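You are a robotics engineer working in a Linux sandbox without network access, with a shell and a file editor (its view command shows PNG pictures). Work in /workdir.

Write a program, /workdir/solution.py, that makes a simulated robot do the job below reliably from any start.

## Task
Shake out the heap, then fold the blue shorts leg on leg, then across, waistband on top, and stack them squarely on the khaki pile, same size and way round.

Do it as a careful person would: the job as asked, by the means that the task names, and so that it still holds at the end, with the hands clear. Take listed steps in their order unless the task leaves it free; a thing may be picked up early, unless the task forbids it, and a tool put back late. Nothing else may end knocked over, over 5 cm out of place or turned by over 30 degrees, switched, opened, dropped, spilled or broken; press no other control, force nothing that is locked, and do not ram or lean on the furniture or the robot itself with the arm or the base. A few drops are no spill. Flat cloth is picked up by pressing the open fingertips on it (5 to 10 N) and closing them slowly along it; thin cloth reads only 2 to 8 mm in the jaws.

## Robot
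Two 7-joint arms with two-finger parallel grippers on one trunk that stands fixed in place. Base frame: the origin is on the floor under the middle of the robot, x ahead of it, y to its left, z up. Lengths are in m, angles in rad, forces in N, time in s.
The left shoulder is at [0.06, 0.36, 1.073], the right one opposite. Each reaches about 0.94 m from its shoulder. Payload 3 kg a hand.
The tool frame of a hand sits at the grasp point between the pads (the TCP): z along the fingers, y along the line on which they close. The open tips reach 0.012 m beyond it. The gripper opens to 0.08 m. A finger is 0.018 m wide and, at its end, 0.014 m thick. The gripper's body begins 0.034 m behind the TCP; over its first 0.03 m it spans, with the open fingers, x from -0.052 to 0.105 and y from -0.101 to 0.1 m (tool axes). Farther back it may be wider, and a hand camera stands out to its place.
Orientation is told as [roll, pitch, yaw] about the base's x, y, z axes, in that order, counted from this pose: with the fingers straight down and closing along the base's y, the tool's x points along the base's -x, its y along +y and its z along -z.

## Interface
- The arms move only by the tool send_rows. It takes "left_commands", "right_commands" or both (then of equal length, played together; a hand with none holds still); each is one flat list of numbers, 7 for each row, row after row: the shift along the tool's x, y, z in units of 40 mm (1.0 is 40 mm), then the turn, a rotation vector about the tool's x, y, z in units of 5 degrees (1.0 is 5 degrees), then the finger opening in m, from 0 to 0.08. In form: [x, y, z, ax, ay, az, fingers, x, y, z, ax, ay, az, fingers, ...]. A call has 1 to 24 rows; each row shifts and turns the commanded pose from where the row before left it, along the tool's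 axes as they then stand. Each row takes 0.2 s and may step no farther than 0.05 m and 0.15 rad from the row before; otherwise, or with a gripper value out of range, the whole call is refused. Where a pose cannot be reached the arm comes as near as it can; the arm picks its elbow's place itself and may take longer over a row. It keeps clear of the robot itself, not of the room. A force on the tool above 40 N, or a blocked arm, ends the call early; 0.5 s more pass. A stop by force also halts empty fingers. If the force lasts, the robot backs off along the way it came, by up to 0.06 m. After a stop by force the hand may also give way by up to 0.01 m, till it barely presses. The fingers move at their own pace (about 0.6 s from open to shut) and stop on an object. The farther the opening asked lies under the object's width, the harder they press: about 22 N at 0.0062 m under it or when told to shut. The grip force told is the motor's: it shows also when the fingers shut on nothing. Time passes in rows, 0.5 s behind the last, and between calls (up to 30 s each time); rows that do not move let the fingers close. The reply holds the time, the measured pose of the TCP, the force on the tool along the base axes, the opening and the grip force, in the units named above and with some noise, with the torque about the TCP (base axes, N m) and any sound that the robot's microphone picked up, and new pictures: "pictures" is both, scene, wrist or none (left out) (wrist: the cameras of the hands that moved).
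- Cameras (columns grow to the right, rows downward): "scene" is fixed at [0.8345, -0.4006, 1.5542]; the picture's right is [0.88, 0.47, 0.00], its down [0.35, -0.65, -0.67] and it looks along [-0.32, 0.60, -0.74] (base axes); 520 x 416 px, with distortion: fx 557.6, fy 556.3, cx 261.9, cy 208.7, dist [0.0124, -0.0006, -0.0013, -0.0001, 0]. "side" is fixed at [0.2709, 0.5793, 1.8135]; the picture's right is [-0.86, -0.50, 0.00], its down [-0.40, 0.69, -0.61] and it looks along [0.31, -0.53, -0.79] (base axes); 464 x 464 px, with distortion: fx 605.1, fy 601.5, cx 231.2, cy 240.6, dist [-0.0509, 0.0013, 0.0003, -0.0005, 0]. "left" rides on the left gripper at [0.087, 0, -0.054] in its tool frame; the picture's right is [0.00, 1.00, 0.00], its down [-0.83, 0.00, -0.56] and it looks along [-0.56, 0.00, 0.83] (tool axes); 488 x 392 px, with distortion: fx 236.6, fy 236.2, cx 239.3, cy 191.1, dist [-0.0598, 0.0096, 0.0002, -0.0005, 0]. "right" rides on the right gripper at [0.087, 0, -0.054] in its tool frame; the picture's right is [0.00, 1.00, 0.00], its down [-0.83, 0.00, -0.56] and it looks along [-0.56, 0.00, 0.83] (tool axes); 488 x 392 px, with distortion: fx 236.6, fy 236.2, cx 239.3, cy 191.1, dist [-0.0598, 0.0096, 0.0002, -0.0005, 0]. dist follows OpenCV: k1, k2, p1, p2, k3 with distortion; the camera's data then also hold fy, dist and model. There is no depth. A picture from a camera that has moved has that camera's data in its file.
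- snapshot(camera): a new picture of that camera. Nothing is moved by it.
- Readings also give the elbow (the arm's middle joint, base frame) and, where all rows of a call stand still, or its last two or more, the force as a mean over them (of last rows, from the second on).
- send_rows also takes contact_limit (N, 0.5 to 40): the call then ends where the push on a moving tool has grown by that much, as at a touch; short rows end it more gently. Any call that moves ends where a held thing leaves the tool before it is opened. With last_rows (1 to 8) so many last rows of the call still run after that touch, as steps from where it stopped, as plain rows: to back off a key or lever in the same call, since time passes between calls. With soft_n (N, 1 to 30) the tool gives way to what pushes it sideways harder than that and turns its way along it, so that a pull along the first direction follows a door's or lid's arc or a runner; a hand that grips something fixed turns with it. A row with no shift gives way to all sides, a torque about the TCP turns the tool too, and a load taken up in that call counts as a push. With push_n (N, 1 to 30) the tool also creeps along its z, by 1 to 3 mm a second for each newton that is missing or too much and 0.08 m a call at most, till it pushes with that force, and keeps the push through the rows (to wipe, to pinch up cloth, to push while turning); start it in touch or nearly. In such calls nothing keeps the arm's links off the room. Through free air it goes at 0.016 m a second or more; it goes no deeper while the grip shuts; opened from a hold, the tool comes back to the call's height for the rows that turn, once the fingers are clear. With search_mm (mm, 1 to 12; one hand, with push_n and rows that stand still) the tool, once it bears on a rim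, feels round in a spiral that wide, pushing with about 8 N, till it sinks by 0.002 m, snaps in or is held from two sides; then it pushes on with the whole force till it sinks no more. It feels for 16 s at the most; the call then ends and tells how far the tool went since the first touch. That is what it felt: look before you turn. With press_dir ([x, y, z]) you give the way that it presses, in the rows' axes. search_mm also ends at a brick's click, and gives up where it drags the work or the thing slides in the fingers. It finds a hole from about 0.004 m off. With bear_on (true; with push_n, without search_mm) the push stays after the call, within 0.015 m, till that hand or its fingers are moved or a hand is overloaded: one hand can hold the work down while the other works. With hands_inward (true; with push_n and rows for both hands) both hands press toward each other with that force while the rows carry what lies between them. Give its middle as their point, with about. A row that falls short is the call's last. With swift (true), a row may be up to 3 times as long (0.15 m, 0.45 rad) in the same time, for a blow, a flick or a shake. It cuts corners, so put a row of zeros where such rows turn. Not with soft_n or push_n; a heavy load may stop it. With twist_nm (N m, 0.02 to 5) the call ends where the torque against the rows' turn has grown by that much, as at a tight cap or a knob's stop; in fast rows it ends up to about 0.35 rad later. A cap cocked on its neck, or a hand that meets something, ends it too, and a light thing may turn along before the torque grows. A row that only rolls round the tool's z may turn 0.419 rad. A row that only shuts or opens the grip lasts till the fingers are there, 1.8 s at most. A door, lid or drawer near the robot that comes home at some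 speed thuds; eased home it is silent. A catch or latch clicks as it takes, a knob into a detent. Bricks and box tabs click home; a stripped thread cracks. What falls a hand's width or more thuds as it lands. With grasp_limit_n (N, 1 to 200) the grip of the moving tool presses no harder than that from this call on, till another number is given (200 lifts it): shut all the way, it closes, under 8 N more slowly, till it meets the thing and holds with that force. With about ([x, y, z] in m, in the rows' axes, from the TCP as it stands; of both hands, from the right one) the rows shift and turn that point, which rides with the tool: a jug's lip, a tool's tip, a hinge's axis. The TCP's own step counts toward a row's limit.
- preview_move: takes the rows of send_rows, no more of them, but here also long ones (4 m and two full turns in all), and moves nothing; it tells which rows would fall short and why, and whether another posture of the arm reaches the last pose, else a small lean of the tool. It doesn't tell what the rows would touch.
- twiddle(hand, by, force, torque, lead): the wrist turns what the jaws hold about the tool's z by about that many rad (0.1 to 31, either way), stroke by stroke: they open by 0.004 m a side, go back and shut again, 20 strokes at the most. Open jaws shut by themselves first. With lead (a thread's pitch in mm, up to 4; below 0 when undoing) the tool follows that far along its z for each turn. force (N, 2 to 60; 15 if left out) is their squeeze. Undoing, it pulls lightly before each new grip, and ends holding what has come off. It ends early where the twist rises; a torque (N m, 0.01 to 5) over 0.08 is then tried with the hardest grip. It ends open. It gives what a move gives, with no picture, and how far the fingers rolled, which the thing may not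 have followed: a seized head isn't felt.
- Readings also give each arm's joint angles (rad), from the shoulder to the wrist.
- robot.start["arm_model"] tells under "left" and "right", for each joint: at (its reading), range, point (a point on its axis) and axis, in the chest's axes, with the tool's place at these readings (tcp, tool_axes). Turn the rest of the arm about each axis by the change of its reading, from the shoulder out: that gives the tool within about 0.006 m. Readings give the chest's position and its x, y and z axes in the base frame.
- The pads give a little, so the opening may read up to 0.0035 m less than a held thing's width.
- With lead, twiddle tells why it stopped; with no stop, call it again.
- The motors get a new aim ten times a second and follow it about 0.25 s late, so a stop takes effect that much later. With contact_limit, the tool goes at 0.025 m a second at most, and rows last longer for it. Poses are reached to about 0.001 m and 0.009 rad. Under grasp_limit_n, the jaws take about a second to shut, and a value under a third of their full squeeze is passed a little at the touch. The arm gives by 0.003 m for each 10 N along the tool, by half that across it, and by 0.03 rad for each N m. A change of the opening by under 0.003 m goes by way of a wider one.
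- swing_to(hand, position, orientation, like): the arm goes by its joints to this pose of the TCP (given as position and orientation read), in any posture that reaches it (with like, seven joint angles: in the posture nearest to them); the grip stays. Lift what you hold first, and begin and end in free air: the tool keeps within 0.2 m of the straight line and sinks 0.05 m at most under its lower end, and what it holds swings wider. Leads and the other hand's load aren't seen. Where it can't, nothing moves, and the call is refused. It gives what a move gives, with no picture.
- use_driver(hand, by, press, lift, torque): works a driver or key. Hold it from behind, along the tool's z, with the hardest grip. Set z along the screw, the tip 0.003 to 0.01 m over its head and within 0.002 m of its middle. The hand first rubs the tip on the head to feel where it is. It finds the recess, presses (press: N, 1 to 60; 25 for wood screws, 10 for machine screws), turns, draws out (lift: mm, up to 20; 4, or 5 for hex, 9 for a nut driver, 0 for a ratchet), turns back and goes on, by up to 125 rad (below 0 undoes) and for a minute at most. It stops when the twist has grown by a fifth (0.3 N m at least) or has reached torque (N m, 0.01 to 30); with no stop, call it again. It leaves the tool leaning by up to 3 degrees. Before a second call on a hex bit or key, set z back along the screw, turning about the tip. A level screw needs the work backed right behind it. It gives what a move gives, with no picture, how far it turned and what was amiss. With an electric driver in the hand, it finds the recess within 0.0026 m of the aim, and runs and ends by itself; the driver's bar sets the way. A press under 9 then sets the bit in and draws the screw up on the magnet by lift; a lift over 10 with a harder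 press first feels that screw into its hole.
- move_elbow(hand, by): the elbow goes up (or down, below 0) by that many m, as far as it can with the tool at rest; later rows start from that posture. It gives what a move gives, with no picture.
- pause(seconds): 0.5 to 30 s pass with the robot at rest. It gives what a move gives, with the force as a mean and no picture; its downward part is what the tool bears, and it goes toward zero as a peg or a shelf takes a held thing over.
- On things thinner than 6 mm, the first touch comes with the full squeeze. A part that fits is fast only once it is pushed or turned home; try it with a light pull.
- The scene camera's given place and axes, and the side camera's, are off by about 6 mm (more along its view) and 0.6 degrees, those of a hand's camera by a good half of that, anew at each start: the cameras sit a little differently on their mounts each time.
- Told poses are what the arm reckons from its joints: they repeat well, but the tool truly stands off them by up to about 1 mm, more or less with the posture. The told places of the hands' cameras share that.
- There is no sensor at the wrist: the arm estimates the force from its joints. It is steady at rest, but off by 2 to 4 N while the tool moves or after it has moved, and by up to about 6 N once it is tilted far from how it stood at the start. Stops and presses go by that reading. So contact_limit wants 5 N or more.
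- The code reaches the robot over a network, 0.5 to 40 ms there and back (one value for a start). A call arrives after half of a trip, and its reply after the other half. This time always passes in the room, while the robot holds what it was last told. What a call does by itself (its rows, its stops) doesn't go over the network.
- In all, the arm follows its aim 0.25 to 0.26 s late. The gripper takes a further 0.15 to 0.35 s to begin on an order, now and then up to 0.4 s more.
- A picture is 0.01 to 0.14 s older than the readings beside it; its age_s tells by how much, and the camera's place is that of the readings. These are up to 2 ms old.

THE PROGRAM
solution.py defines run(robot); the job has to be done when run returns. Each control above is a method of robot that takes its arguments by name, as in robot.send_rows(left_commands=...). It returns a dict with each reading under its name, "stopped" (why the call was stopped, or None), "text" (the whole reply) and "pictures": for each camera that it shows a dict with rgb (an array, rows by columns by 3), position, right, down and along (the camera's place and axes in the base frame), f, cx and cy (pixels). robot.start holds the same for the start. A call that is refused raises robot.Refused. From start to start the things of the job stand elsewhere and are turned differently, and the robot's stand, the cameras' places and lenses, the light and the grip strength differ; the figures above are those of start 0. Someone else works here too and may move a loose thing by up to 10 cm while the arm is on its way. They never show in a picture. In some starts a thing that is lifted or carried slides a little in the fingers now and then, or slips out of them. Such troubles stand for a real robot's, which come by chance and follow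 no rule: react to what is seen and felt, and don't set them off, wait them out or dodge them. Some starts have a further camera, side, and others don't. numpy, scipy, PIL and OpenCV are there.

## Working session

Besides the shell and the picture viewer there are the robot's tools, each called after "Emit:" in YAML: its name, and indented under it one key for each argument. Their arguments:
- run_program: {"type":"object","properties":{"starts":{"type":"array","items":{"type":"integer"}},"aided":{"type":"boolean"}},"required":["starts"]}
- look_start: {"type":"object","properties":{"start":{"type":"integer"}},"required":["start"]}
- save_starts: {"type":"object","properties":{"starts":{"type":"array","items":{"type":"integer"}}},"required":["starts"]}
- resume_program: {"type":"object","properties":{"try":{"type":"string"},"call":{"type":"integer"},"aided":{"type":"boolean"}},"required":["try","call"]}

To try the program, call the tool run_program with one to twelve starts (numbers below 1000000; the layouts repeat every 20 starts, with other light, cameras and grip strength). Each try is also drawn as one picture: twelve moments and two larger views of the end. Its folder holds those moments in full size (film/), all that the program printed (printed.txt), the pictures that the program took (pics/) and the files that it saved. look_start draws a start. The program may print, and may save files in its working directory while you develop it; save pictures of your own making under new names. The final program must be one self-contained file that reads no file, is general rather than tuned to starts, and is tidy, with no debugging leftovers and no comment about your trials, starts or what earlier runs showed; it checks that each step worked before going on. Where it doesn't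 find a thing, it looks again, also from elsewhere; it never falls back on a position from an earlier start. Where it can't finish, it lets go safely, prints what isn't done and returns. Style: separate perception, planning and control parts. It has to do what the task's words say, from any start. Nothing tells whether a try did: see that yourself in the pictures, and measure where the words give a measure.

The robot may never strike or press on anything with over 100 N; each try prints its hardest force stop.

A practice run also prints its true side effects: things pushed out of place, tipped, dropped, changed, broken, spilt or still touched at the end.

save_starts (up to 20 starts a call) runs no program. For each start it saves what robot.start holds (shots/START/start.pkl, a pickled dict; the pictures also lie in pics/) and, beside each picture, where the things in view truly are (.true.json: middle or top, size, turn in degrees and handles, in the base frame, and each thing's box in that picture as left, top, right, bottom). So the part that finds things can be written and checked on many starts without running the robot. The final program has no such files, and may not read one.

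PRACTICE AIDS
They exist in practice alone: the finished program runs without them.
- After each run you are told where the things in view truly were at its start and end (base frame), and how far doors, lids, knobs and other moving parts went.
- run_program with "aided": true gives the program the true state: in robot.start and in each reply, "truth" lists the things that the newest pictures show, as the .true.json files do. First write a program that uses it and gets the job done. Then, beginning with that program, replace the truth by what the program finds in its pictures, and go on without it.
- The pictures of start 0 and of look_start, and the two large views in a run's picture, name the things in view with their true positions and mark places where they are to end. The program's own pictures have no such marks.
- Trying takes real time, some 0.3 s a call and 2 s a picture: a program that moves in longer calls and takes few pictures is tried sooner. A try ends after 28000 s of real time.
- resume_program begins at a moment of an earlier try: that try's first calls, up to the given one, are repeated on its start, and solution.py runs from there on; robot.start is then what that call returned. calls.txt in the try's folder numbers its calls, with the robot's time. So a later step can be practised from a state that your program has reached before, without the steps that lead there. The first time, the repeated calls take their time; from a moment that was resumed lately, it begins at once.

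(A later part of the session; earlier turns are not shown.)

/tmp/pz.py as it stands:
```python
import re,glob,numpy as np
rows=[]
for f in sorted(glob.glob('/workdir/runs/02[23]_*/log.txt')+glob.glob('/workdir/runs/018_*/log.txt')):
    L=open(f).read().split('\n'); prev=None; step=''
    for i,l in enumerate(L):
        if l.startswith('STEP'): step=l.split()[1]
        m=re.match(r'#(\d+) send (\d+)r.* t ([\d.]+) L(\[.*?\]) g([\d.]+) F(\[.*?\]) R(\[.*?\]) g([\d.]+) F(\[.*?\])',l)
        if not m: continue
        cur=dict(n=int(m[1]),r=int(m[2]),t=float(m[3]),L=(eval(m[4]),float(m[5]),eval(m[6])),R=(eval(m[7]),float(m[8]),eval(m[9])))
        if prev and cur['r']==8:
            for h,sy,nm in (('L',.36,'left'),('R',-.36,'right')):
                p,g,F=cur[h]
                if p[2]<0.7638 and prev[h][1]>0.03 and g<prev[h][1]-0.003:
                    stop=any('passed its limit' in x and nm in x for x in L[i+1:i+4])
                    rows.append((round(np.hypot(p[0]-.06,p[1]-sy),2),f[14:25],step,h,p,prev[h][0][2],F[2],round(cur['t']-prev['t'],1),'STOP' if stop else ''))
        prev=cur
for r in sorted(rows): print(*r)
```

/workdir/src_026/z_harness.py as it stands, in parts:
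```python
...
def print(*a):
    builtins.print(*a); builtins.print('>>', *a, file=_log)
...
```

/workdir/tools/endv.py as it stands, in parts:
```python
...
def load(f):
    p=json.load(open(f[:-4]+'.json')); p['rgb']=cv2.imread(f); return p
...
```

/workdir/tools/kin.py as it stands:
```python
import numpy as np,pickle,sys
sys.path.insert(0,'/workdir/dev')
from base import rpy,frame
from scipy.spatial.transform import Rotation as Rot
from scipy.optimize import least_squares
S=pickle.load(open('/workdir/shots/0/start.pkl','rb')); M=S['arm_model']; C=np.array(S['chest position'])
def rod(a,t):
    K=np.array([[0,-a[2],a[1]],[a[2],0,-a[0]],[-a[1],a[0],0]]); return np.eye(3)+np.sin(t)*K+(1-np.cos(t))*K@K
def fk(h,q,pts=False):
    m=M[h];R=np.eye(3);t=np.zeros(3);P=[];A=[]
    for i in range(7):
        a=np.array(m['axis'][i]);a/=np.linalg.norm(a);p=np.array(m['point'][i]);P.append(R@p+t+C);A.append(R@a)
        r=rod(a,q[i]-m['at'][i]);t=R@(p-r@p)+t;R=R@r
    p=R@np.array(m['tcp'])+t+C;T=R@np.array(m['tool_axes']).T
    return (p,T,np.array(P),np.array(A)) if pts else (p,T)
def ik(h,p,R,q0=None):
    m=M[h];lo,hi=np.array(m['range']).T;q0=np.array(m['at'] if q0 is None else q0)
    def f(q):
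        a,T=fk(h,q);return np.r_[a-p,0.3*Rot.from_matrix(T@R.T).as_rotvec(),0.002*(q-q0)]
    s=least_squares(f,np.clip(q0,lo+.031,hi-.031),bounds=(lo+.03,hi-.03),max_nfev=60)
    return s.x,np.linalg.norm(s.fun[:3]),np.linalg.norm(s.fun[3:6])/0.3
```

View /workdir/view/a.png

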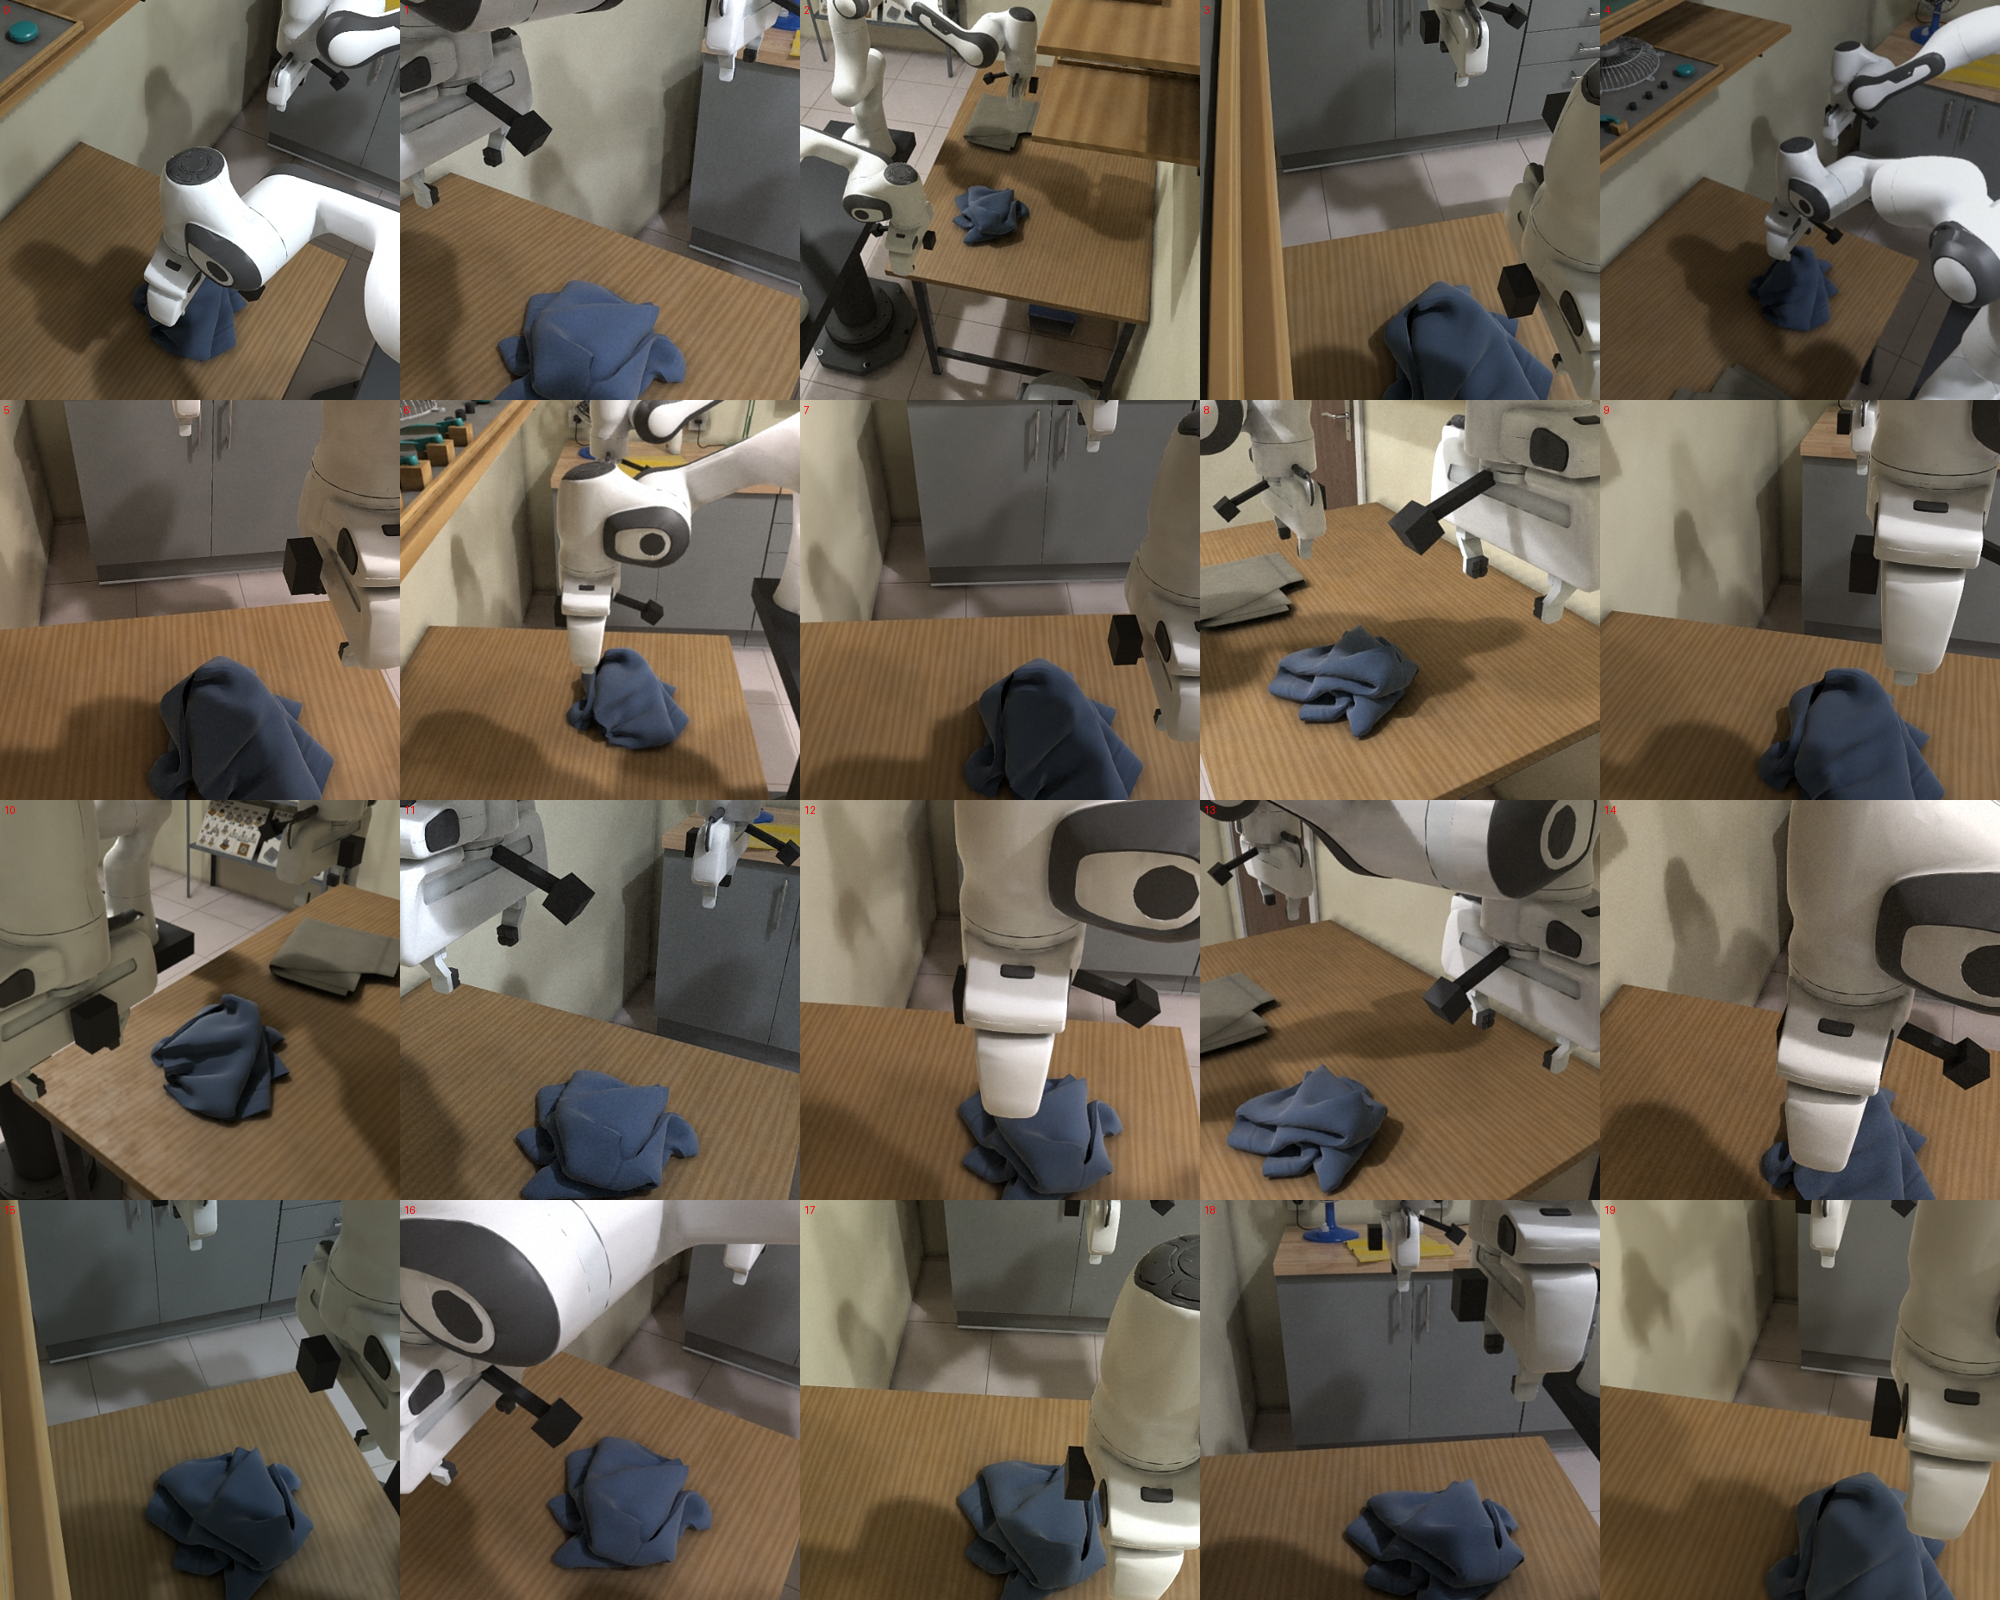

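View /workdir/view/b.png

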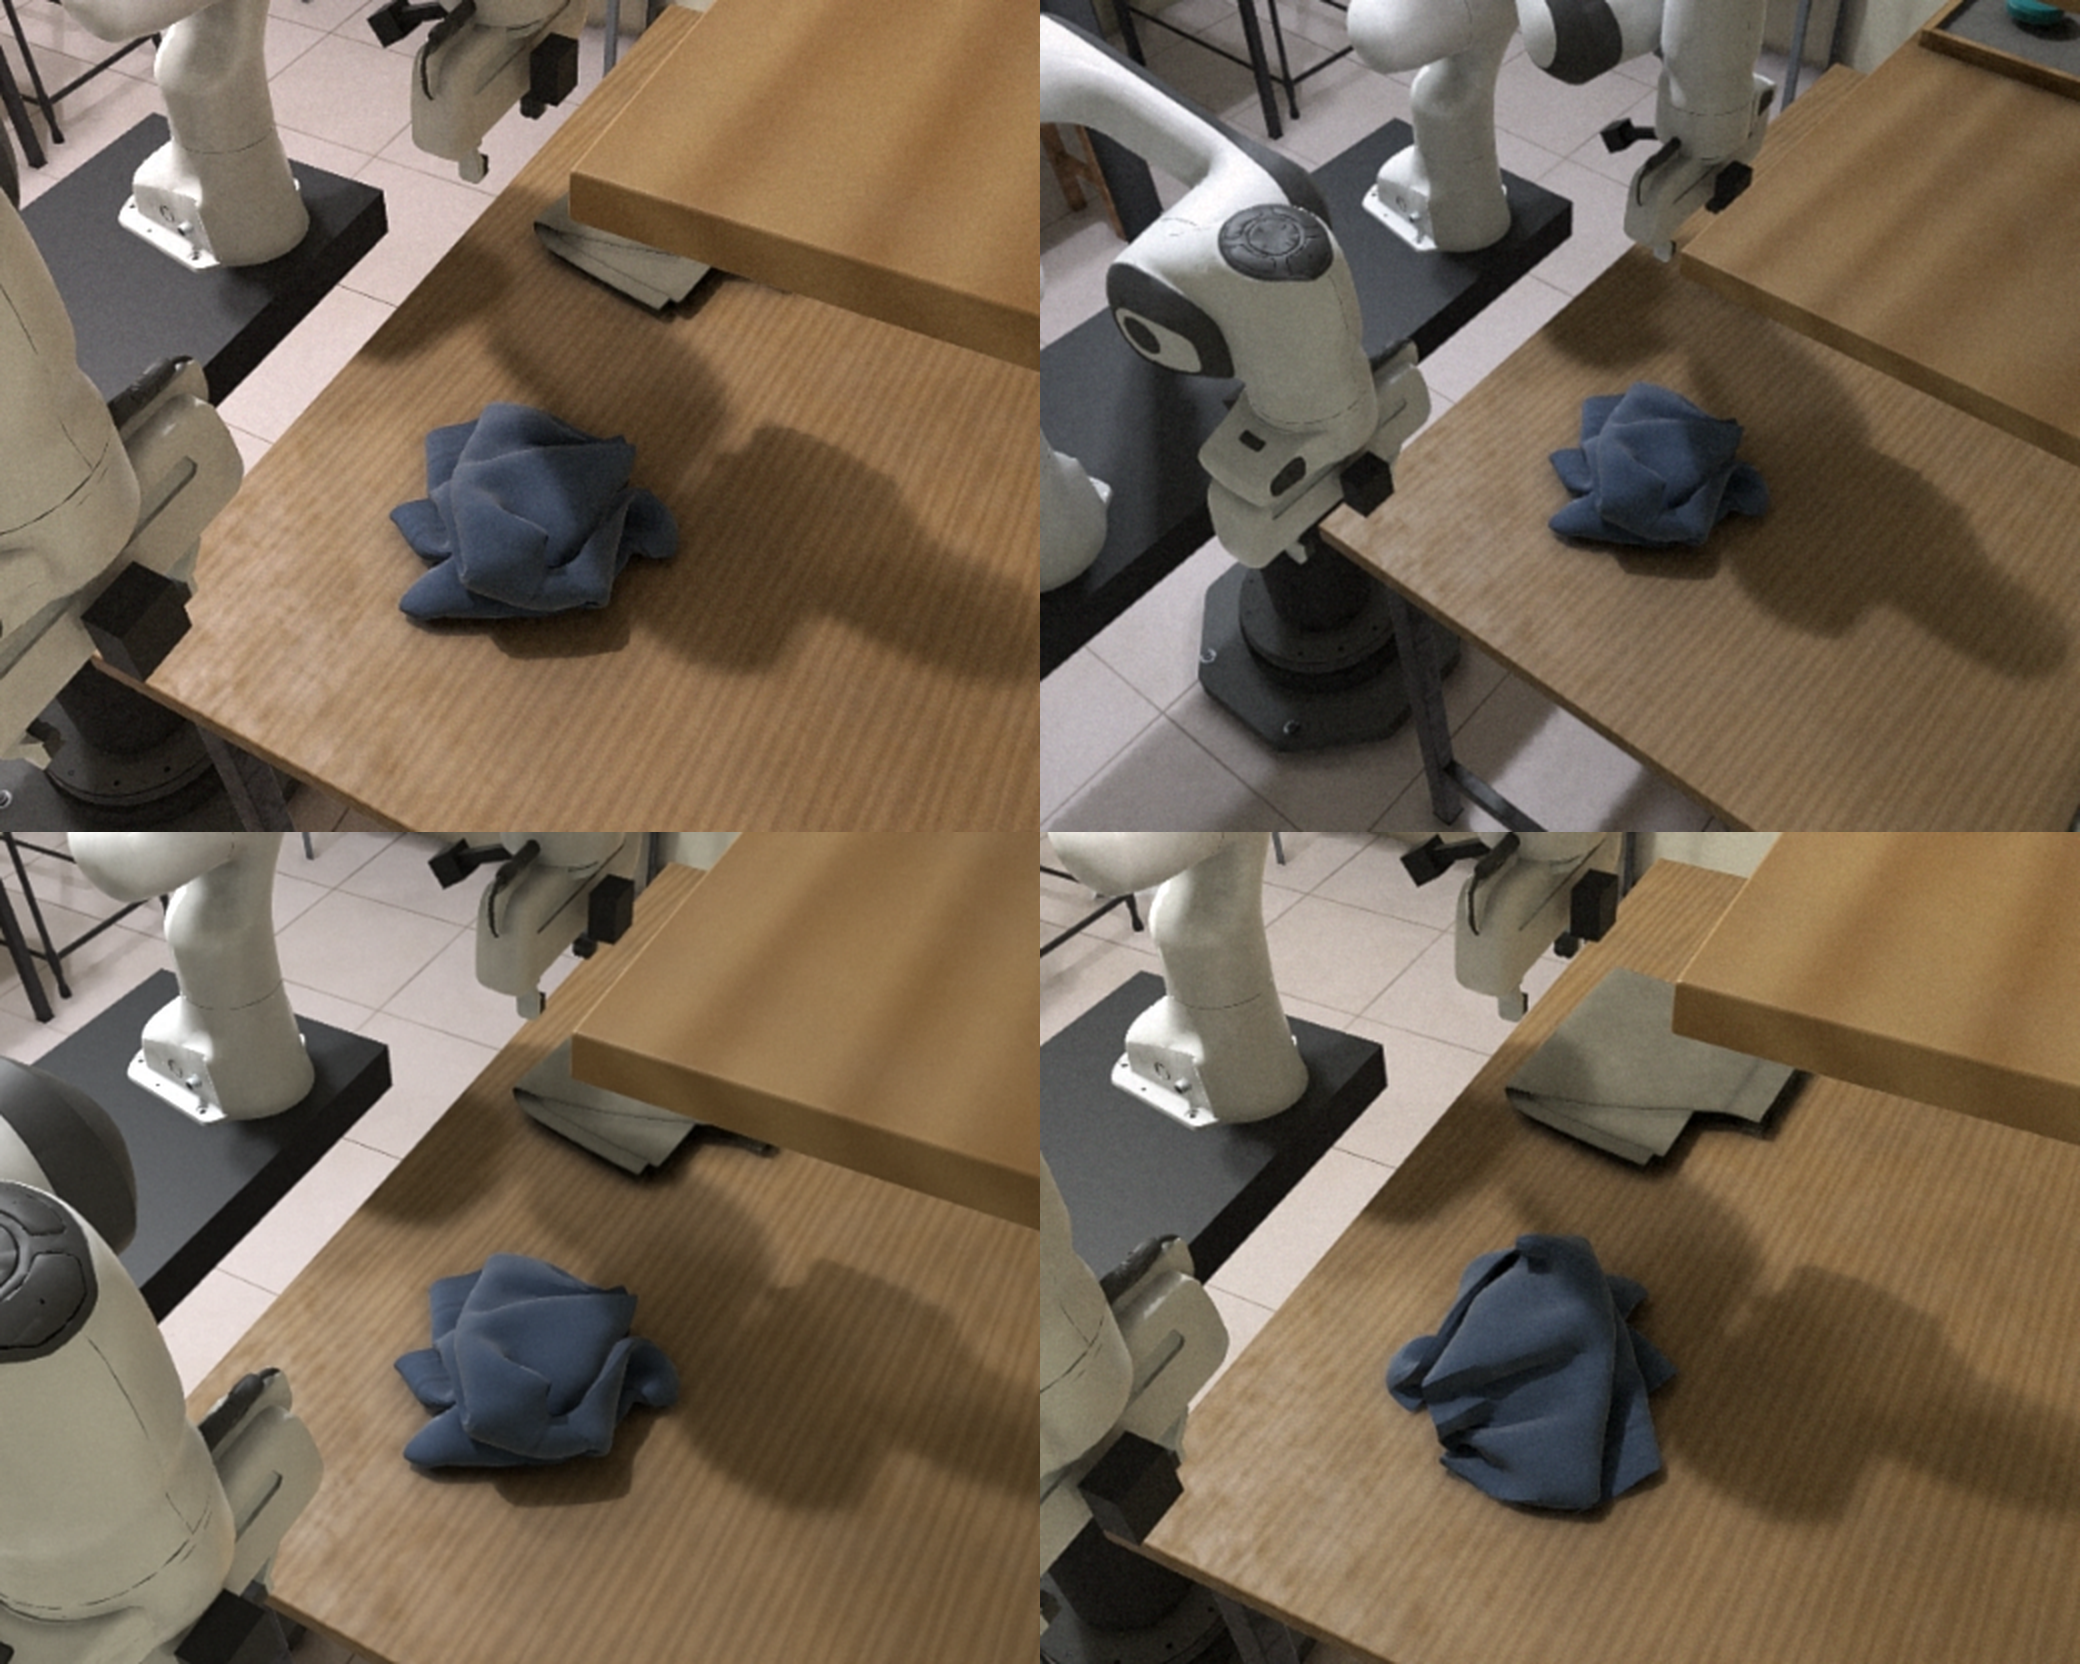

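```bash
cd /workdir; python - <<'E'
from PIL import Image
im=Image.new('RGB',(928*2,928))
for i,s in enumerate([2,4]):
    im.paste(Image.open(f'shots/{s}/pics/000_side.png').convert('RGB').resize((928,928),Image.LANCZOS),(i*928,0))
    print(Image.open(f'shots/{s}/pics/000_side.png').size)
im.save('view/c.png')
E
cat shots/2/pics/000_side.json; cat tools/mock2.py
```

```text
(464, 464)
(464, 464)
{"position": [0.8494, -0.9762, 2.064], "right": [0.9727, 0.232, 0.0], "down": [0.1725, -0.7231, -0.6689], "along": [-0.1552, 0.6506, -0.7434], "f": 605.1, "cx": 231.2, "cy": 240.6, "fy": 601.5, "dist": [-0.0509, 0.0013, 0.0003, -0.0005, 0], "model": "radial", "age_s": 0.112}import sys; sys.path.insert(0,'/workdir/tools')
src=open('/workdir/tools/mock.py').read().rsplit('mod.run',1)[0]; exec(src)
s=mod
for o,h in (((0.55,0.6),15),((0.49,0.55),-12),((0.49,0.6),10)):
    print('=====',o,h)
    job=s.Job(Mock()); job.pile=s.Frame(np.array(o),np.radians(h)); job.arms.travel(s.SURVEY)
    job.fetch_pile(); print('PLACE',job.pile.origin.round(3),np.degrees(job.pile.heading).round(),job.pile.to_base([[-.139,-.158],[.139,-.158]]).round(2).tolist())
    job.arms.travel(s.SURVEY)
    sh=s.View(list(P('018_start33/k07_assessHALF').values())).shorts
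    seq[:]=[('018_start33/k07_assessHALF','right')]*2; job.fold_across(s.find_half(sh))
    seq[:]=[('018_start33/k08_stack','left')]*3; [job.look_at('left',job.pile.origin+p) for p in s.OVER_MIDDLE+s.OVER_FAR_CORNERS]
    job.slide_pile(job.pile_home,s.RIGHT_SIDE)
```

View /workdir/view/c.png

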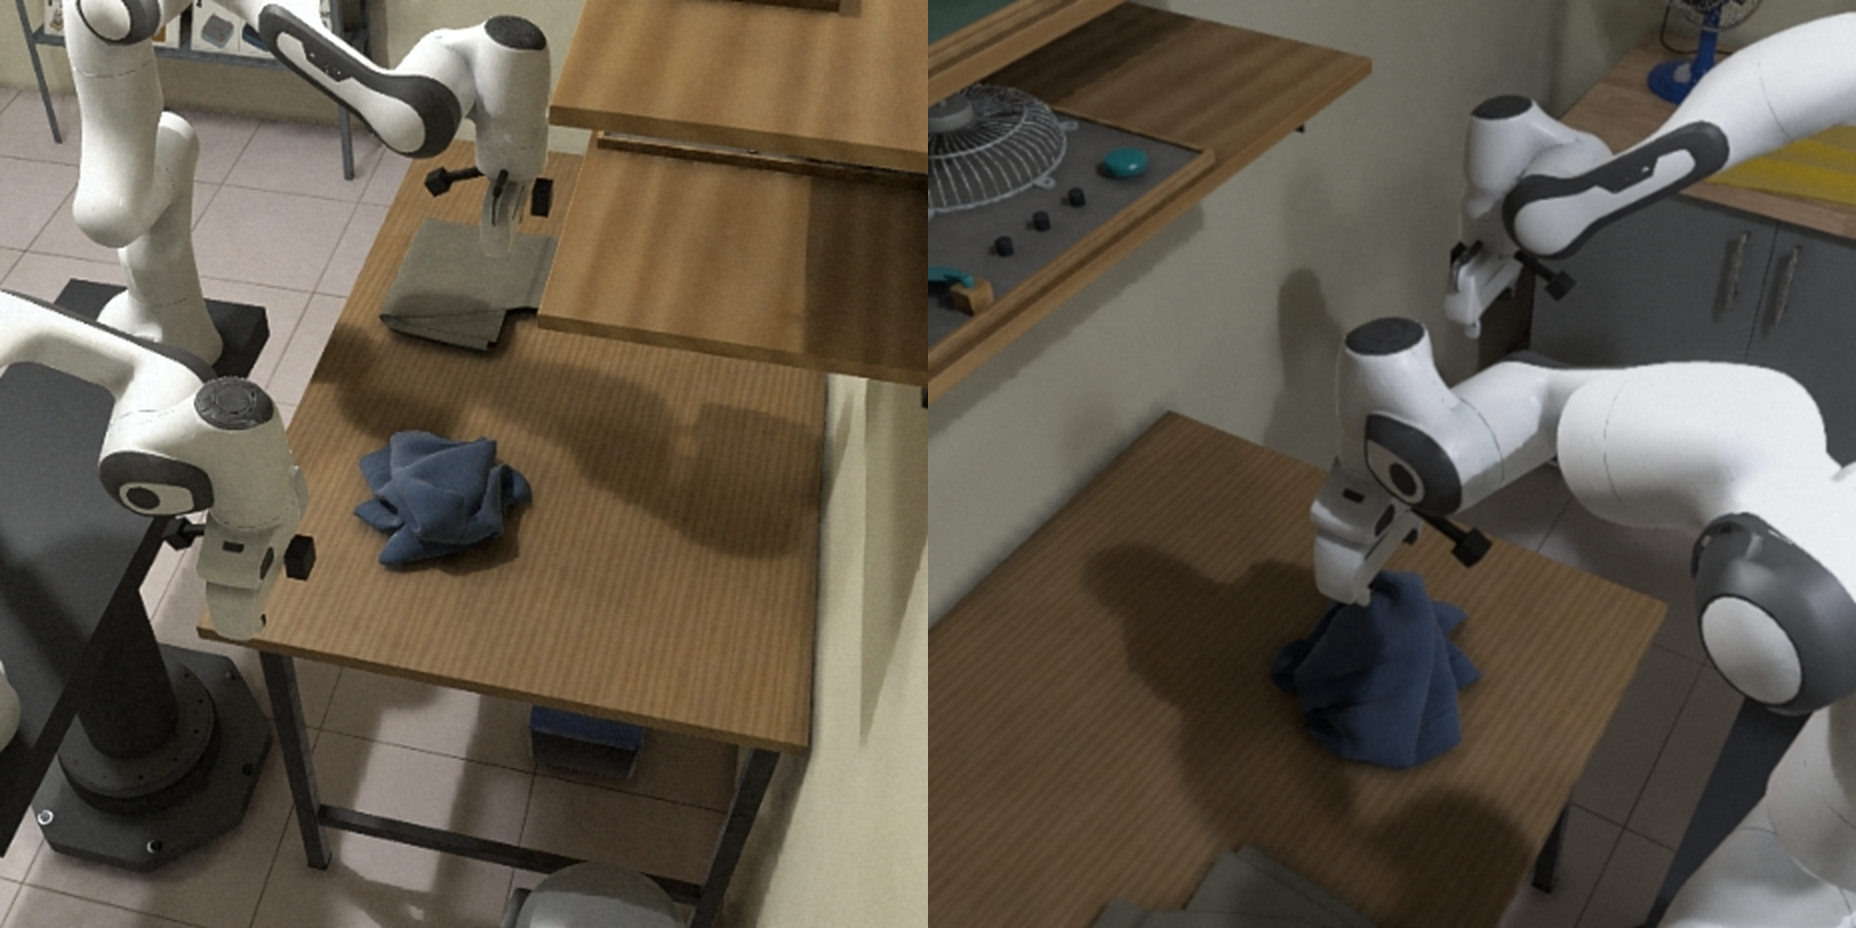

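```bash
cd /workdir; python - <<'E'
import json, numpy as np
def ray(s,c,u,v):
    j=json.load(open(f'shots/{s}/pics/000_{c}.json'))
    x=(u/2-j['cx'])/j['f']; y=(v/2-j['cy'])/j['fy']
    r2=x*x+y*y; k=1+j['dist'][0]*r2; x/=k; y/=k
    d=np.array(j['right'])*x+np.array(j['down'])*y+np.array(j['along'])
    return np.array(j['position']), d/np.linalg.norm(d)
R=[ray(0,'scene',573,173),ray(3,'scene',642,252),ray(9,'scene',575,202),ray(17,'scene',638,151),ray(2,'side',539,316),ray(4,'side',442,58)]
A=sum(np.eye(3)-np.outer(d,d) for p,d in R); b=sum((np.eye(3)-np.outer(d,d))@p for p,d in R)
X=np.linalg.solve(A,b); print(X, [round(np.linalg.norm(np.cross(X-p,d)),3) for p,d in R])
for p,d in R: print((p+d*(X[2]-p[2])/d[2]).round(3))
p,d=ray(0,'scene',571,218); print('bottom', (p+d*(X[1]-p[1])/d[1]).round(3))
p,d=ray(2,'side',551,107); print('upper', [(p+d*(y-p[1])/d[1]).round(3) for y in (X[1],0.0,0.1)])
E
cat tools/mock.py
```

```text
[ 0.7295711  -0.16808404  1.37614217] [np.float64(0.004), np.float64(0.005), np.float64(0.002), np.float64(0.003), np.float64(0.004), np.float64(0.003)]
[ 0.728 -0.172  1.376]
[ 0.728 -0.161  1.376]
[ 0.732 -0.171  1.376]
[ 0.733 -0.171  1.376]
[ 0.726 -0.169  1.376]
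[ 0.734 -0.17   1.376]
bottom [ 0.726 -0.168  1.358]
upper [array([ 0.725, -0.168,  1.581]), array([0.699, 0.   , 1.48 ]), array([0.684, 0.1  , 1.421])]
import sys,os,pickle,glob
os.chdir('/tmp'); sys.path[:0]=['/workdir/dev','/workdir/tools']
import kin, numpy as np
from scipy.spatial.transform import Rotation as Rot
src=''.join(open(f'/workdir/src/{n}.py').read() for n in('a_head','b_see','c_plan','d_ctl','e_job'))
G={'__name__':'sol'}; import types; mod=types.ModuleType('sol'); sys.modules['sol']=mod; exec(compile(src,'sol','exec'),mod.__dict__)
P=lambda f: pickle.load(open(f'/workdir/runs/{f}.pkl','rb'))['pics']
def both(f): return [(f,'left'),(f,'right')]
seq=both('017_start28/k01_shakeout')+[('017_start28/k02_shakeout','left'),('017_start28/k03_shakeout','right')]+both('017_start21/k04_turnover')+[('017_start28/k08_shakeout','right')]+both('017_start28/k04_turnover')+both('005_start0/k05_laid')+both('017_start29/k04_turnover')+both('017_start20/k19_foldlegs')+both('017_start27/k08_foldlegs')+[('016_start10/k01_pack','left'),('012_start10/k01_end','left'),('012_start10/k01_end','left')]
class Refused(Exception): pass
class Mock:
    Refused=Refused
    def __init__(s):
        s.start=pickle.load(open('/workdir/shots/0/start.pkl','rb')); s.p={h:np.array(s.start[h+'_position']) for h in mod.HANDS}; s.R={h:mod.upright() for h in mod.HANDS}; s.g={h:0.08 for h in mod.HANDS}; s.q={h:None for h in mod.HANDS}; s.n=0
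    def rep(s):
        o={'stopped':None,'clock':0}
        for h in mod.HANDS: o[h+'_position']=list(s.p[h]); o[h+'_orientation']=list(Rot.from_matrix(s.R[h]@mod.FINGERS_DOWN).as_euler('xyz')); o[h+'_joint angles']=list(s.q[h]) if s.q[h] is not None else [0]*7; o[h+'_finger_gap']=max(s.g[h],0.005)
        return o
    def send_rows(s,swift=False,**kw):
        s.n+=1; msg=''
        for h in mod.HANDS:
            rows=np.reshape(kw.get(h+'_commands',[]),(-1,7)); assert len(rows)<=24; worst=0
            for r in rows:
                assert np.linalg.norm(r[:3])*0.04<=(0.15 if swift else 0.05) and np.radians(np.linalg.norm(r[3:6])*5)<=(0.45 if swift else 0.15) and 0<=r[6]<=0.08,r
                s.p[h]=s.p[h]+s.R[h]@r[:3]*0.04; s.R[h]=s.R[h]@Rot.from_rotvec(np.radians(r[3:6]*5)).as_matrix(); s.g[h]=r[6]
                s.q[h],e1,e2=kin.ik(h,s.p[h],s.R[h],s.q[h]); worst=max(worst,e1,e2*0.1)
            if len(rows): msg+=f' {h[0]}{len(rows)} {s.p[h].round(3)} g{s.g[h]:.3f}'+(f' !!{worst:.3f} {s.q[h].round(2)}' if worst>0.003 else '')
        print(s.n,msg,[k for k in kw if 'commands' not in k]); return s.rep()
    def swing_to(s,hand,position,orientation,like):
        s.p[hand]=np.array(position); s.R[hand]=Rot.from_euler('xyz',orientation).as_matrix()@mod.FINGERS_DOWN; s.q[hand]=kin.ik(hand,s.p[hand],s.R[hand],like)[0]; print('swing',hand,s.q[hand].round(2)); return s.rep()
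    def snapshot(s,camera):
        f,c=seq.pop(0); print('   snap',camera,f,c); return {'pictures':{camera:P(f)[c]}}
mod.run(Mock())
```

```bash
cd /workdir; grep -c "swin" runs/02[2-5]_*/log.txt | grep -v ":0"; grep -c swing runs/026_*/calls.txt | grep -v ":0"; cat runs/026_start92/printed.txt | cut -c1-330; cat runs/026_start91/printed.txt | cut -c1-330; ls runs/026_start92; sed -n 20,60p runs/026_start92/calls.txt | cut -c1-200
```

```text
runs/022_start42/log.txt:3
runs/022_start43/log.txt:2
runs/022_start44/log.txt:2
runs/022_start45/log.txt:2
runs/022_start46/log.txt:5
runs/022_start48/log.txt:2
runs/022_start49/log.txt:2
runs/022_start50/log.txt:2
runs/022_start51/log.txt:2
runs/022_start52/log.txt:8
runs/022_start53/log.txt:4
runs/023_start54/log.txt:3
runs/023_start55/log.txt:3
runs/023_start56/log.txt:3
runs/023_start57/log.txt:2
runs/023_start58/log.txt:3
runs/023_start59/log.txt:2
runs/023_start60/log.txt:2
runs/023_start61/log.txt:3
runs/023_start62/log.txt:2
runs/023_start63/log.txt:2
runs/023_start64/log.txt:2
runs/023_start65/log.txt:2
runs/024_start66/log.txt:2
runs/024_start67/log.txt:2
runs/024_start68/log.txt:2
runs/024_start69/log.txt:2
runs/024_start70/log.txt:2
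runs/024_start71/log.txt:2
runs/024_start72/log.txt:2
runs/024_start73/log.txt:2
runs/024_start74/log.txt:1
runs/024_start75/log.txt:3
runs/024_start76/log.txt:2
runs/024_start77/log.txt:2
runs/025_start78/log.txt:4
runs/025_start79/log.txt:2
runs/025_start80/log.txt:2
runs/025_start81/log.txt:3
runs/025_start82/log.txt:2
runs/025_start83/log.txt:2
runs/025_start84/log.txt:2
runs/025_start85/log.txt:4
runs/025_start86/log.txt:4
runs/025_start87/log.txt:4
runs/025_start88/log.txt:3
runs/025_start89/log.txt:2
runs/026_start100/calls.txt:3
runs/026_start101/calls.txt:2
runs/026_start90/calls.txt:4
runs/026_start91/calls.txt:4
runs/026_start92/calls.txt:4
runs/026_start93/calls.txt:4
runs/026_start94/calls.txt:4
runs/026_start95/calls.txt:2
runs/026_start96/calls.txt:3
runs/026_start97/calls.txt:4
runs/026_start98/calls.txt:4
runs/026_start99/calls.txt:2
Setback: stopped in row 3 (right hand): the force on the tool passed its limit at 40 N (the readings are from after the stop); the commanded pose is now the measured one.
Setback: stopped in row 5 (right hand): the force on the tool passed its limit at 40 N (the readings are from after the stop); the commanded pose is now the measured one.
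Setback: the right hand holds no cloth.
Setback: stopped in row 5 (right hand): the force on the tool passed its limit at 40 N (the readings are from after the stop); the commanded pose is now the measured one.
Setback: stopped in row 6 (right hand): the force on the tool passed its limit at 40 N (the readings are from after the stop); the commanded pose is now the measured one.
Setback: stopped in row 2 (right hand): the force on the tool passed its limit at 40 N (the readings are from after the stop); the commanded pose is now the measured one.
Far, left, near and right edge beyond the pile's, in mm: [-2. -4. -1.  4.]
Done: the shorts lie folded on the khaki pile.
Setback: stopped in row 7 (right hand): the force on the tool passed its limit at 40 N (the readings are from after the stop); the commanded pose is now the measured one.
Far, left, near and right edge beyond the pile's, in mm: [-10.  13.   3. -10.]
Done: the shorts lie folded on the khaki pile.
calls.txt
film
film.png
pics
printed.txt
solution.py
20 46.1 s snapshot
21 48.6 s send_rows
22 49.8 s send_rows
23 59.1 s send_rows
24 61.7 s send_rows
25 64.7 s send_rows
26 71.0 s send_rows
27 71.9 s send_rows
28 74.7 s send_rows
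29 77.4 s send_rows
30 77.4 s snapshot
31 77.4 s snapshot
32 81.0 s send_rows
33 82.2 s send_rows
34 84.0 s send_rows
35 86.4 s send_rows
36 88.8 s send_rows
37 88.8 s snapshot
38 88.8 s snapshot
39 91.7 s send_rows
40 93.2 s send_rows
41 103.1 s send_rows
42 104.9 s send_rows
43 107.6 s send_rows
44 110.4 s send_rows
45 115.9 s send_rows
46 117.6 s send_rows
47 120.4 s send_rows
48 122.9 s send_rows
49 122.9 s snapshot
50 122.9 s snapshot
51 126.4 s send_rows
52 127.5 s send_rows
53 136.4 s send_rows
54 139.1 s send_rows
55 140.6 s send_rows
56 141.9 s send_rows
57 147.5 s send_rows
58 152.0 s send_rows
59 156.0 s send_rows
60 157.1 s send_rows
```

```bash
cd /workdir; grep -n -B9 -A1 "force\b.*\(limit\|40\)" runs/02[4-5]_*/log.txt | grep -v "   T \|KEEP" | sed 's/runs.//; s/.log.txt//' | cut -c1-210 | head -120; cat tools/pz.py
```

```text
024_start68-286-   q [-0.412, 0.679, 0.061, 1.876, -0.077, 0.588, -2.452] [0.302, -0.634, -0.218, 2.583, -0.134, 1.182, 0.178]
024_start68-287-#112 send 1r real 8 t 293.8 L[0.6526, 0.5785, 0.766] g0.0598 F[1.6, 3.0, 0.1] R[0.4183, -0.3396, 1.0998] g0.0799 F[0.6, -0.7, 0.1]
024_start68-288-   q [-0.412, 0.724, 0.059, 1.862, -0.082, 0.559, -2.447] [0.302, -0.634, -0.218, 2.583, -0.134, 1.182, 0.178]
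024_start68-290-#113 send 3r real 6 t 294.9 L[0.653, 0.5781, 0.7611] g0.0596 F[-4.1, -0.3, 4.8] R[0.4181, -0.3398, 1.0998] g0.0799 F[0.7, -0.2, 0.0]
024_start68-291-   q [-0.414, 0.737, 0.061, 1.857, -0.082, 0.548, -2.45] [0.302, -0.634, -0.218, 2.583, -0.134, 1.182, 0.178]
024_start68-293-#114 send 9r real 9 t 296.4 L[0.6526, 0.5782, 0.7611] g0.0398 F[-0.9, 2.3, 0.4] R[0.4182, -0.3397, 1.0997] g0.0799 F[0.9, -0.5, 1.3]
024_start68-294-   q [-0.415, 0.735, 0.063, 1.859, -0.082, 0.55, -2.45] [0.302, -0.634, -0.218, 2.583, -0.134, 1.182, 0.178]
024_start68:295:    | stopped in row 3 (left hand): the force on the tool passed its limit at 40 N (the readings are from after the stop); the commanded pose is now the measured one
024_start68:297:>> Setback: stopped in row 3 (left hand): the force on the tool passed its limit at 40 N (the readings are from after the stop); the commanded pose is now the measured one.
024_start68-298-#115 send 5r real 8 t 299.4 L[0.6538, 0.578, 0.8679] g0.0797 F[-1.2, 0.8, -2.4] R[0.4182, -0.3396, 1.0998] g0.0799 F[1.0, -1.3, 0.9]
--
024_start77-250-#96 send 4r real 4 t 223.8 L[0.6641, 0.558, 0.7826] g0.06 F[2.4, 0.3, -2.8] R[0.4204, -0.3406, 1.0993] g0.08 F[0.0, 0.1, -0.3]
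024_start77-251-   q [-0.29, 0.695, -0.026, 1.855, 0.028, 0.593, -2.986] [0.267, -0.62, -0.187, 2.576, -0.119, 1.178, 0.155]
024_start77-252-#97 send 1r real 12 t 225.1 L[0.6638, 0.5581, 0.7634] g0.06 F[1.2, -0.1, -1.0] R[0.4204, -0.3405, 1.0993] g0.08 F[0.0, 0.0, -0.3]
024_start77-253-   q [-0.295, 0.738, -0.023, 1.843, 0.026, 0.564, -2.985] [0.267, -0.62, -0.187, 2.576, -0.119, 1.178, 0.155]
024_start77-255-#98 send 3r real 11 t 226.3 L[0.6645, 0.558, 0.7628] g0.0599 F[-1.5, -0.1, 7.2] R[0.4202, -0.3407, 1.0993] g0.08 F[0.1, -0.1, -0.3]
024_start77-256-   q [-0.297, 0.74, -0.021, 1.841, 0.026, 0.56, -2.985] [0.267, -0.62, -0.187, 2.576, -0.119, 1.178, 0.155]
024_start77-257-#99 send 9r real 23 t 228.4 L[0.6627, 0.558, 0.7628] g0.0198 F[2.1, -0.5, -0.1] R[0.4204, -0.3405, 1.0993] g0.08 F[0.0, -0.2, -0.9]
024_start77-258-   q [-0.298, 0.737, -0.019, 1.848, 0.024, 0.559, -2.986] [0.267, -0.62, -0.187, 2.576, -0.119, 1.178, 0.155]
024_start77:259:    | stopped in row 5 (left hand): the force on the tool passed its limit at 40 N (the readings are from after the stop); the commanded pose is now the measured one
024_start77:261:>> Setback: stopped in row 5 (left hand): the force on the tool passed its limit at 40 N (the readings are from after the stop); the commanded pose is now the measured one.
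024_start77-262-#100 send 5r real 15 t 230.7 L[0.6634, 0.5578, 0.8707] g0.0796 F[0.2, -0.8, -0.1] R[0.4204, -0.3405, 1.0993] g0.08 F[-0.4, 0.0, -1.8]
--
025_start86-244-    | hardest press of base, trunk or arm so far: 72 N
025_start86-245-    | stopped in row 5 (left hand): the arm was blocked; the commanded pose is now the measured one
025_start86-246-#96 send 3r real 2 t 254.7 L[0.6266, 0.4257, 1.1231] g0.0799 F[-0.2, 1.5, -0.5] R[0.4199, -0.3395, 1.1003] g0.0796 F[-0.5, -0.6, -0.6]
025_start86-247-   q [-0.241, 0.175, 0.148, 1.677, -0.052, 1.503, -0.059] [0.48, -0.658, -0.368, 2.573, -0.239, 1.203, 0.272]
025_start86-248-    | hardest press of base, trunk or arm so far: 72 N
025_start86-249-#97 send 3r real 1 t 255.8 L[0.6382, 0.3857, 1.1221] g0.0799 F[-1.0, 0.0, -0.5] R[0.4198, -0.3394, 1.1005] g0.0796 F[-0.8, 0.7, -1.2]
025_start86-250-   q [-0.199, 0.202, 0.175, 1.642, -0.044, 1.508, 0.003] [0.48, -0.656, -0.368, 2.571, -0.239, 1.203, 0.274]
025_start86-251-    | the left wrist leant on something, up to 47 N
025_start86-252-    | hardest press of base, trunk or arm so far: 72 N
025_start86:253:    | stopped in row 3 (left hand): the force on the tool passed its limit at 40 N (the readings are from after the stop); the commanded pose is now the measured one
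025_start86-254-#98 swin 0r real 2 t 257.4 L[0.6274, 0.3842, 1.119] g0.0799 F[-0.2, 0.4, -1.2] R[0.4197, -0.3393, 1.1004] g0.0796 F[0.3, 0.6, -2.2]
--
025_start87-117-   q [0.295, 0.911, -0.548, 1.169, 0.459, 1.183, -2.815] [-0.054, -0.625, 0.098, 2.583, 0.061, 1.175, -0.002]
025_start87-118-#45 send 4r real 2 t 126.1 L[0.8171, 0.3976, 0.7853] g0.0597 F[0.9, 0.2, -0.3] R[0.4186, -0.3397, 1.1015] g0.0796 F[-0.3, 1.0, 0.8]
025_start87-119-   q [0.271, 1.122, -0.501, 1.157, 0.543, 0.988, -2.85] [-0.054, -0.623, 0.099, 2.583, 0.059, 1.175, 0.0]
025_start87-120-#46 send 1r real 1 t 127.4 L[0.8175, 0.3971, 0.7662] g0.0597 F[1.3, 1.2, 1.0] R[0.4186, -0.3397, 1.1014] g0.0796 F[-0.6, 1.5, 0.9]
025_start87-121-   q [0.258, 1.161, -0.485, 1.131, 0.545, 0.969, -2.845] [-0.054, -0.623, 0.099, 2.583, 0.059, 1.175, 0.0]
025_start87-122-#47 send 3r real 1 t 128.6 L[0.8177, 0.3969, 0.7626] g0.0597 F[-0.3, 0.6, 5.7] R[0.4185, -0.3398, 1.1015] g0.0796 F[-0.7, 1.6, 1.0]
025_start87-123-   q [0.255, 1.169, -0.48, 1.126, 0.543, 0.965, -2.845] [-0.054, -0.623, 0.099, 2.581, 0.059, 1.175, 0.0]
025_start87-124-#48 send 9r real 10 t 130.4 L[0.8172, 0.3969, 0.7626] g0.0296 F[0.4, -0.3, 0.7] R[0.4186, -0.3397, 1.1015] g0.0796 F[-1.1, 1.4, 0.5]
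025_start87-125-   q [0.255, 1.168, -0.478, 1.127, 0.541, 0.965, -2.845] [-0.054, -0.623, 0.099, 2.581, 0.059, 1.175, 0.0]
025_start87:126:    | stopped in row 4 (left hand): the force on the tool passed its limit at 40 N (the readings are from after the stop); the commanded pose is now the measured one
025_start87:128:>> Setback: stopped in row 4 (left hand): the force on the tool passed its limit at 40 N (the readings are from after the stop); the commanded pose is now the measured one.
025_start87-129-#49 send 5r real 11 t 132.9 L[0.8179, 0.3971, 0.8709] g0.0796 F[1.2, 1.1, -0.1] R[0.4187, -0.3397, 1.1014] g0.0796 F[0.2, 1.2, 1.0]
--
025_start87-142-#55 send 1r real 12 t 141.6 L[0.8024, 0.3849, 0.7645] g0.0597 F[1.0, 1.4, 1.0] R[0.4185, -0.3399, 1.101] g0.0796 F[-1.2, -1.1, 1.1]
025_start87-143-   q [0.293, 1.103, -0.469, 1.248, 0.534, 0.915, -2.936] [-0.044, -0.621, 0.091, 2.581, 0.052, 1.176, 0.005]
025_start87-145-#56 send 5r real 13 t 143.2 L[0.8031, 0.3838, 0.7625] g0.0595 F[-2.4, -0.1, 8.5] R[0.4183, -0.34, 1.1011] g0.0796 F[-0.1, -1.1, 1.4]
025_start87-146-   q [0.29, 1.108, -0.466, 1.239, 0.532, 0.913, -2.934] [-0.044, -0.621, 0.091, 2.581, 0.052, 1.176, 0.005]
025_start87-148-#57 send 9r real 18 t 145.0 L[0.8022, 0.3844, 0.7622] g0.0395 F[0.7, 1.4, 1.1] R[0.4186, -0.3399, 1.101] g0.0796 F[0.0, -0.8, 0.8]
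025_start87-149-   q [0.29, 1.103, -0.463, 1.25, 0.531, 0.908, -2.934] [-0.044, -0.621, 0.091, 2.581, 0.052, 1.176, 0.005]
025_start87:150:    | stopped in row 3 (left hand): the force on the tool passed its limit at 40 N (the readings are from after the stop); the commanded pose is now the measured one
025_start87:152:>> Setback: stopped in row 3 (left hand): the force on the tool passed its limit at 40 N (the readings are from after the stop); the commanded pose is now the measured one.
025_start87-153-#58 send 5r real 16 t 147.0 L[0.8021, 0.3847, 0.8697] g0.0796 F[1.0, 1.3, -0.2] R[0.4189, -0.3398, 1.1009] g0.0796 F[-0.6, -0.2, 1.2]
--
025_start89-83-STEP spread_by_hems after call 31 t 75.5
025_start89-84-#32 send 12r real 13 t 79.6 L[0.8064, 0.4343, 0.7651] g0.0595 F[-0.7, -0.2, -0.6] R[0.4321, -0.0654, 0.7677] g0.0598 F[1.1, -1.3, 0.0]
025_start89-85-   q [0.127, 1.096, -0.337, 1.196, 0.386, 0.918, -2.705] [0.195, 0.483, 0.38, 2.416, -0.586, 0.323, 0.581]
025_start89-87-#33 send 3r real 8 t 80.7 L[0.8068, 0.4338, 0.7624] g0.0595 F[-1.9, -1.8, 7.6] R[0.4319, -0.0655, 0.7647] g0.0597 F[1.9, -2.2, 5.5]
025_start89-88-   q [0.127, 1.103, -0.335, 1.19, 0.384, 0.913, -2.702] [0.199, 0.492, 0.374, 2.412, -0.593, 0.312, 0.585]
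025_start89-90-#34 send 9r real 63 t 88.7 L[0.806, 0.4338, 0.7624] g0.0056 F[0.3, 0.5, 1.1] R[0.432, -0.0648, 0.7652] g0.0093 F[1.6, -0.6, 2.7]
025_start89-91-   q [0.126, 1.1, -0.333, 1.197, 0.384, 0.911, -2.704] [0.197, 0.49, 0.374, 2.416, -0.592, 0.307, 0.579]
025_start89:92:    | stopped in row 6 (left hand): the force on the tool passed its limit at 40 N (the readings are from after the stop); the commanded pose is now the measured one
025_start89:94:>> Setback: stopped in row 6 (left hand): the force on the tool passed its limit at 40 N (the readings are from after the stop); the commanded pose is now the measured one.
025_start89-95-#35 send 5r real 14 t 91.3 L[0.8064, 0.4338, 0.8706] g0.08 F[-0.7, -0.1, -0.1] R[0.4319, -0.0655, 0.8725] g0.08 F[1.5, 0.5, 1.4]
import sys,glob,re,numpy as np
for r in [r for a in sys.argv[1:] for r in sorted(glob.glob('/workdir/runs/'+a))]:
    step=None; L=[]
    for l in open(r+'/log.txt'):
        if l.startswith('STEP'): step=l.split()[1]
        m=re.match(r'#(\d+) send (\d+)r.* L(\[.*?\]) g([\d.]+) F(\[.*?\]) R(\[.*?\]) g([\d.]+) F(\[.*?\])',l)
        if m: L.append((step,int(m[1]),int(m[2]),*[eval(x) for x in m.groups()[2:]]))
    for a,b,c in zip(L,L[1:],L[2:]):
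        if b[2] in (3,5) and c[2]==9:
            for h,o in (('L',3),('R',6)):
                if b[o][2]<0.81 and b[o+1]>0.02 and c[o+1]<b[o+1]-0.003:
                    print(r[-2:],b[0].ljust(20),b[1],h,np.round(b[o][:2],2),f'z {a[o][2]:.4f} {b[o][2]:.4f} {c[o][2]:.4f}  Fz {a[o+2][2]:5.1f} {b[o+2][2]:5.1f} {c[o+2][2]:5.1f} gap {c[o+1]}')
```

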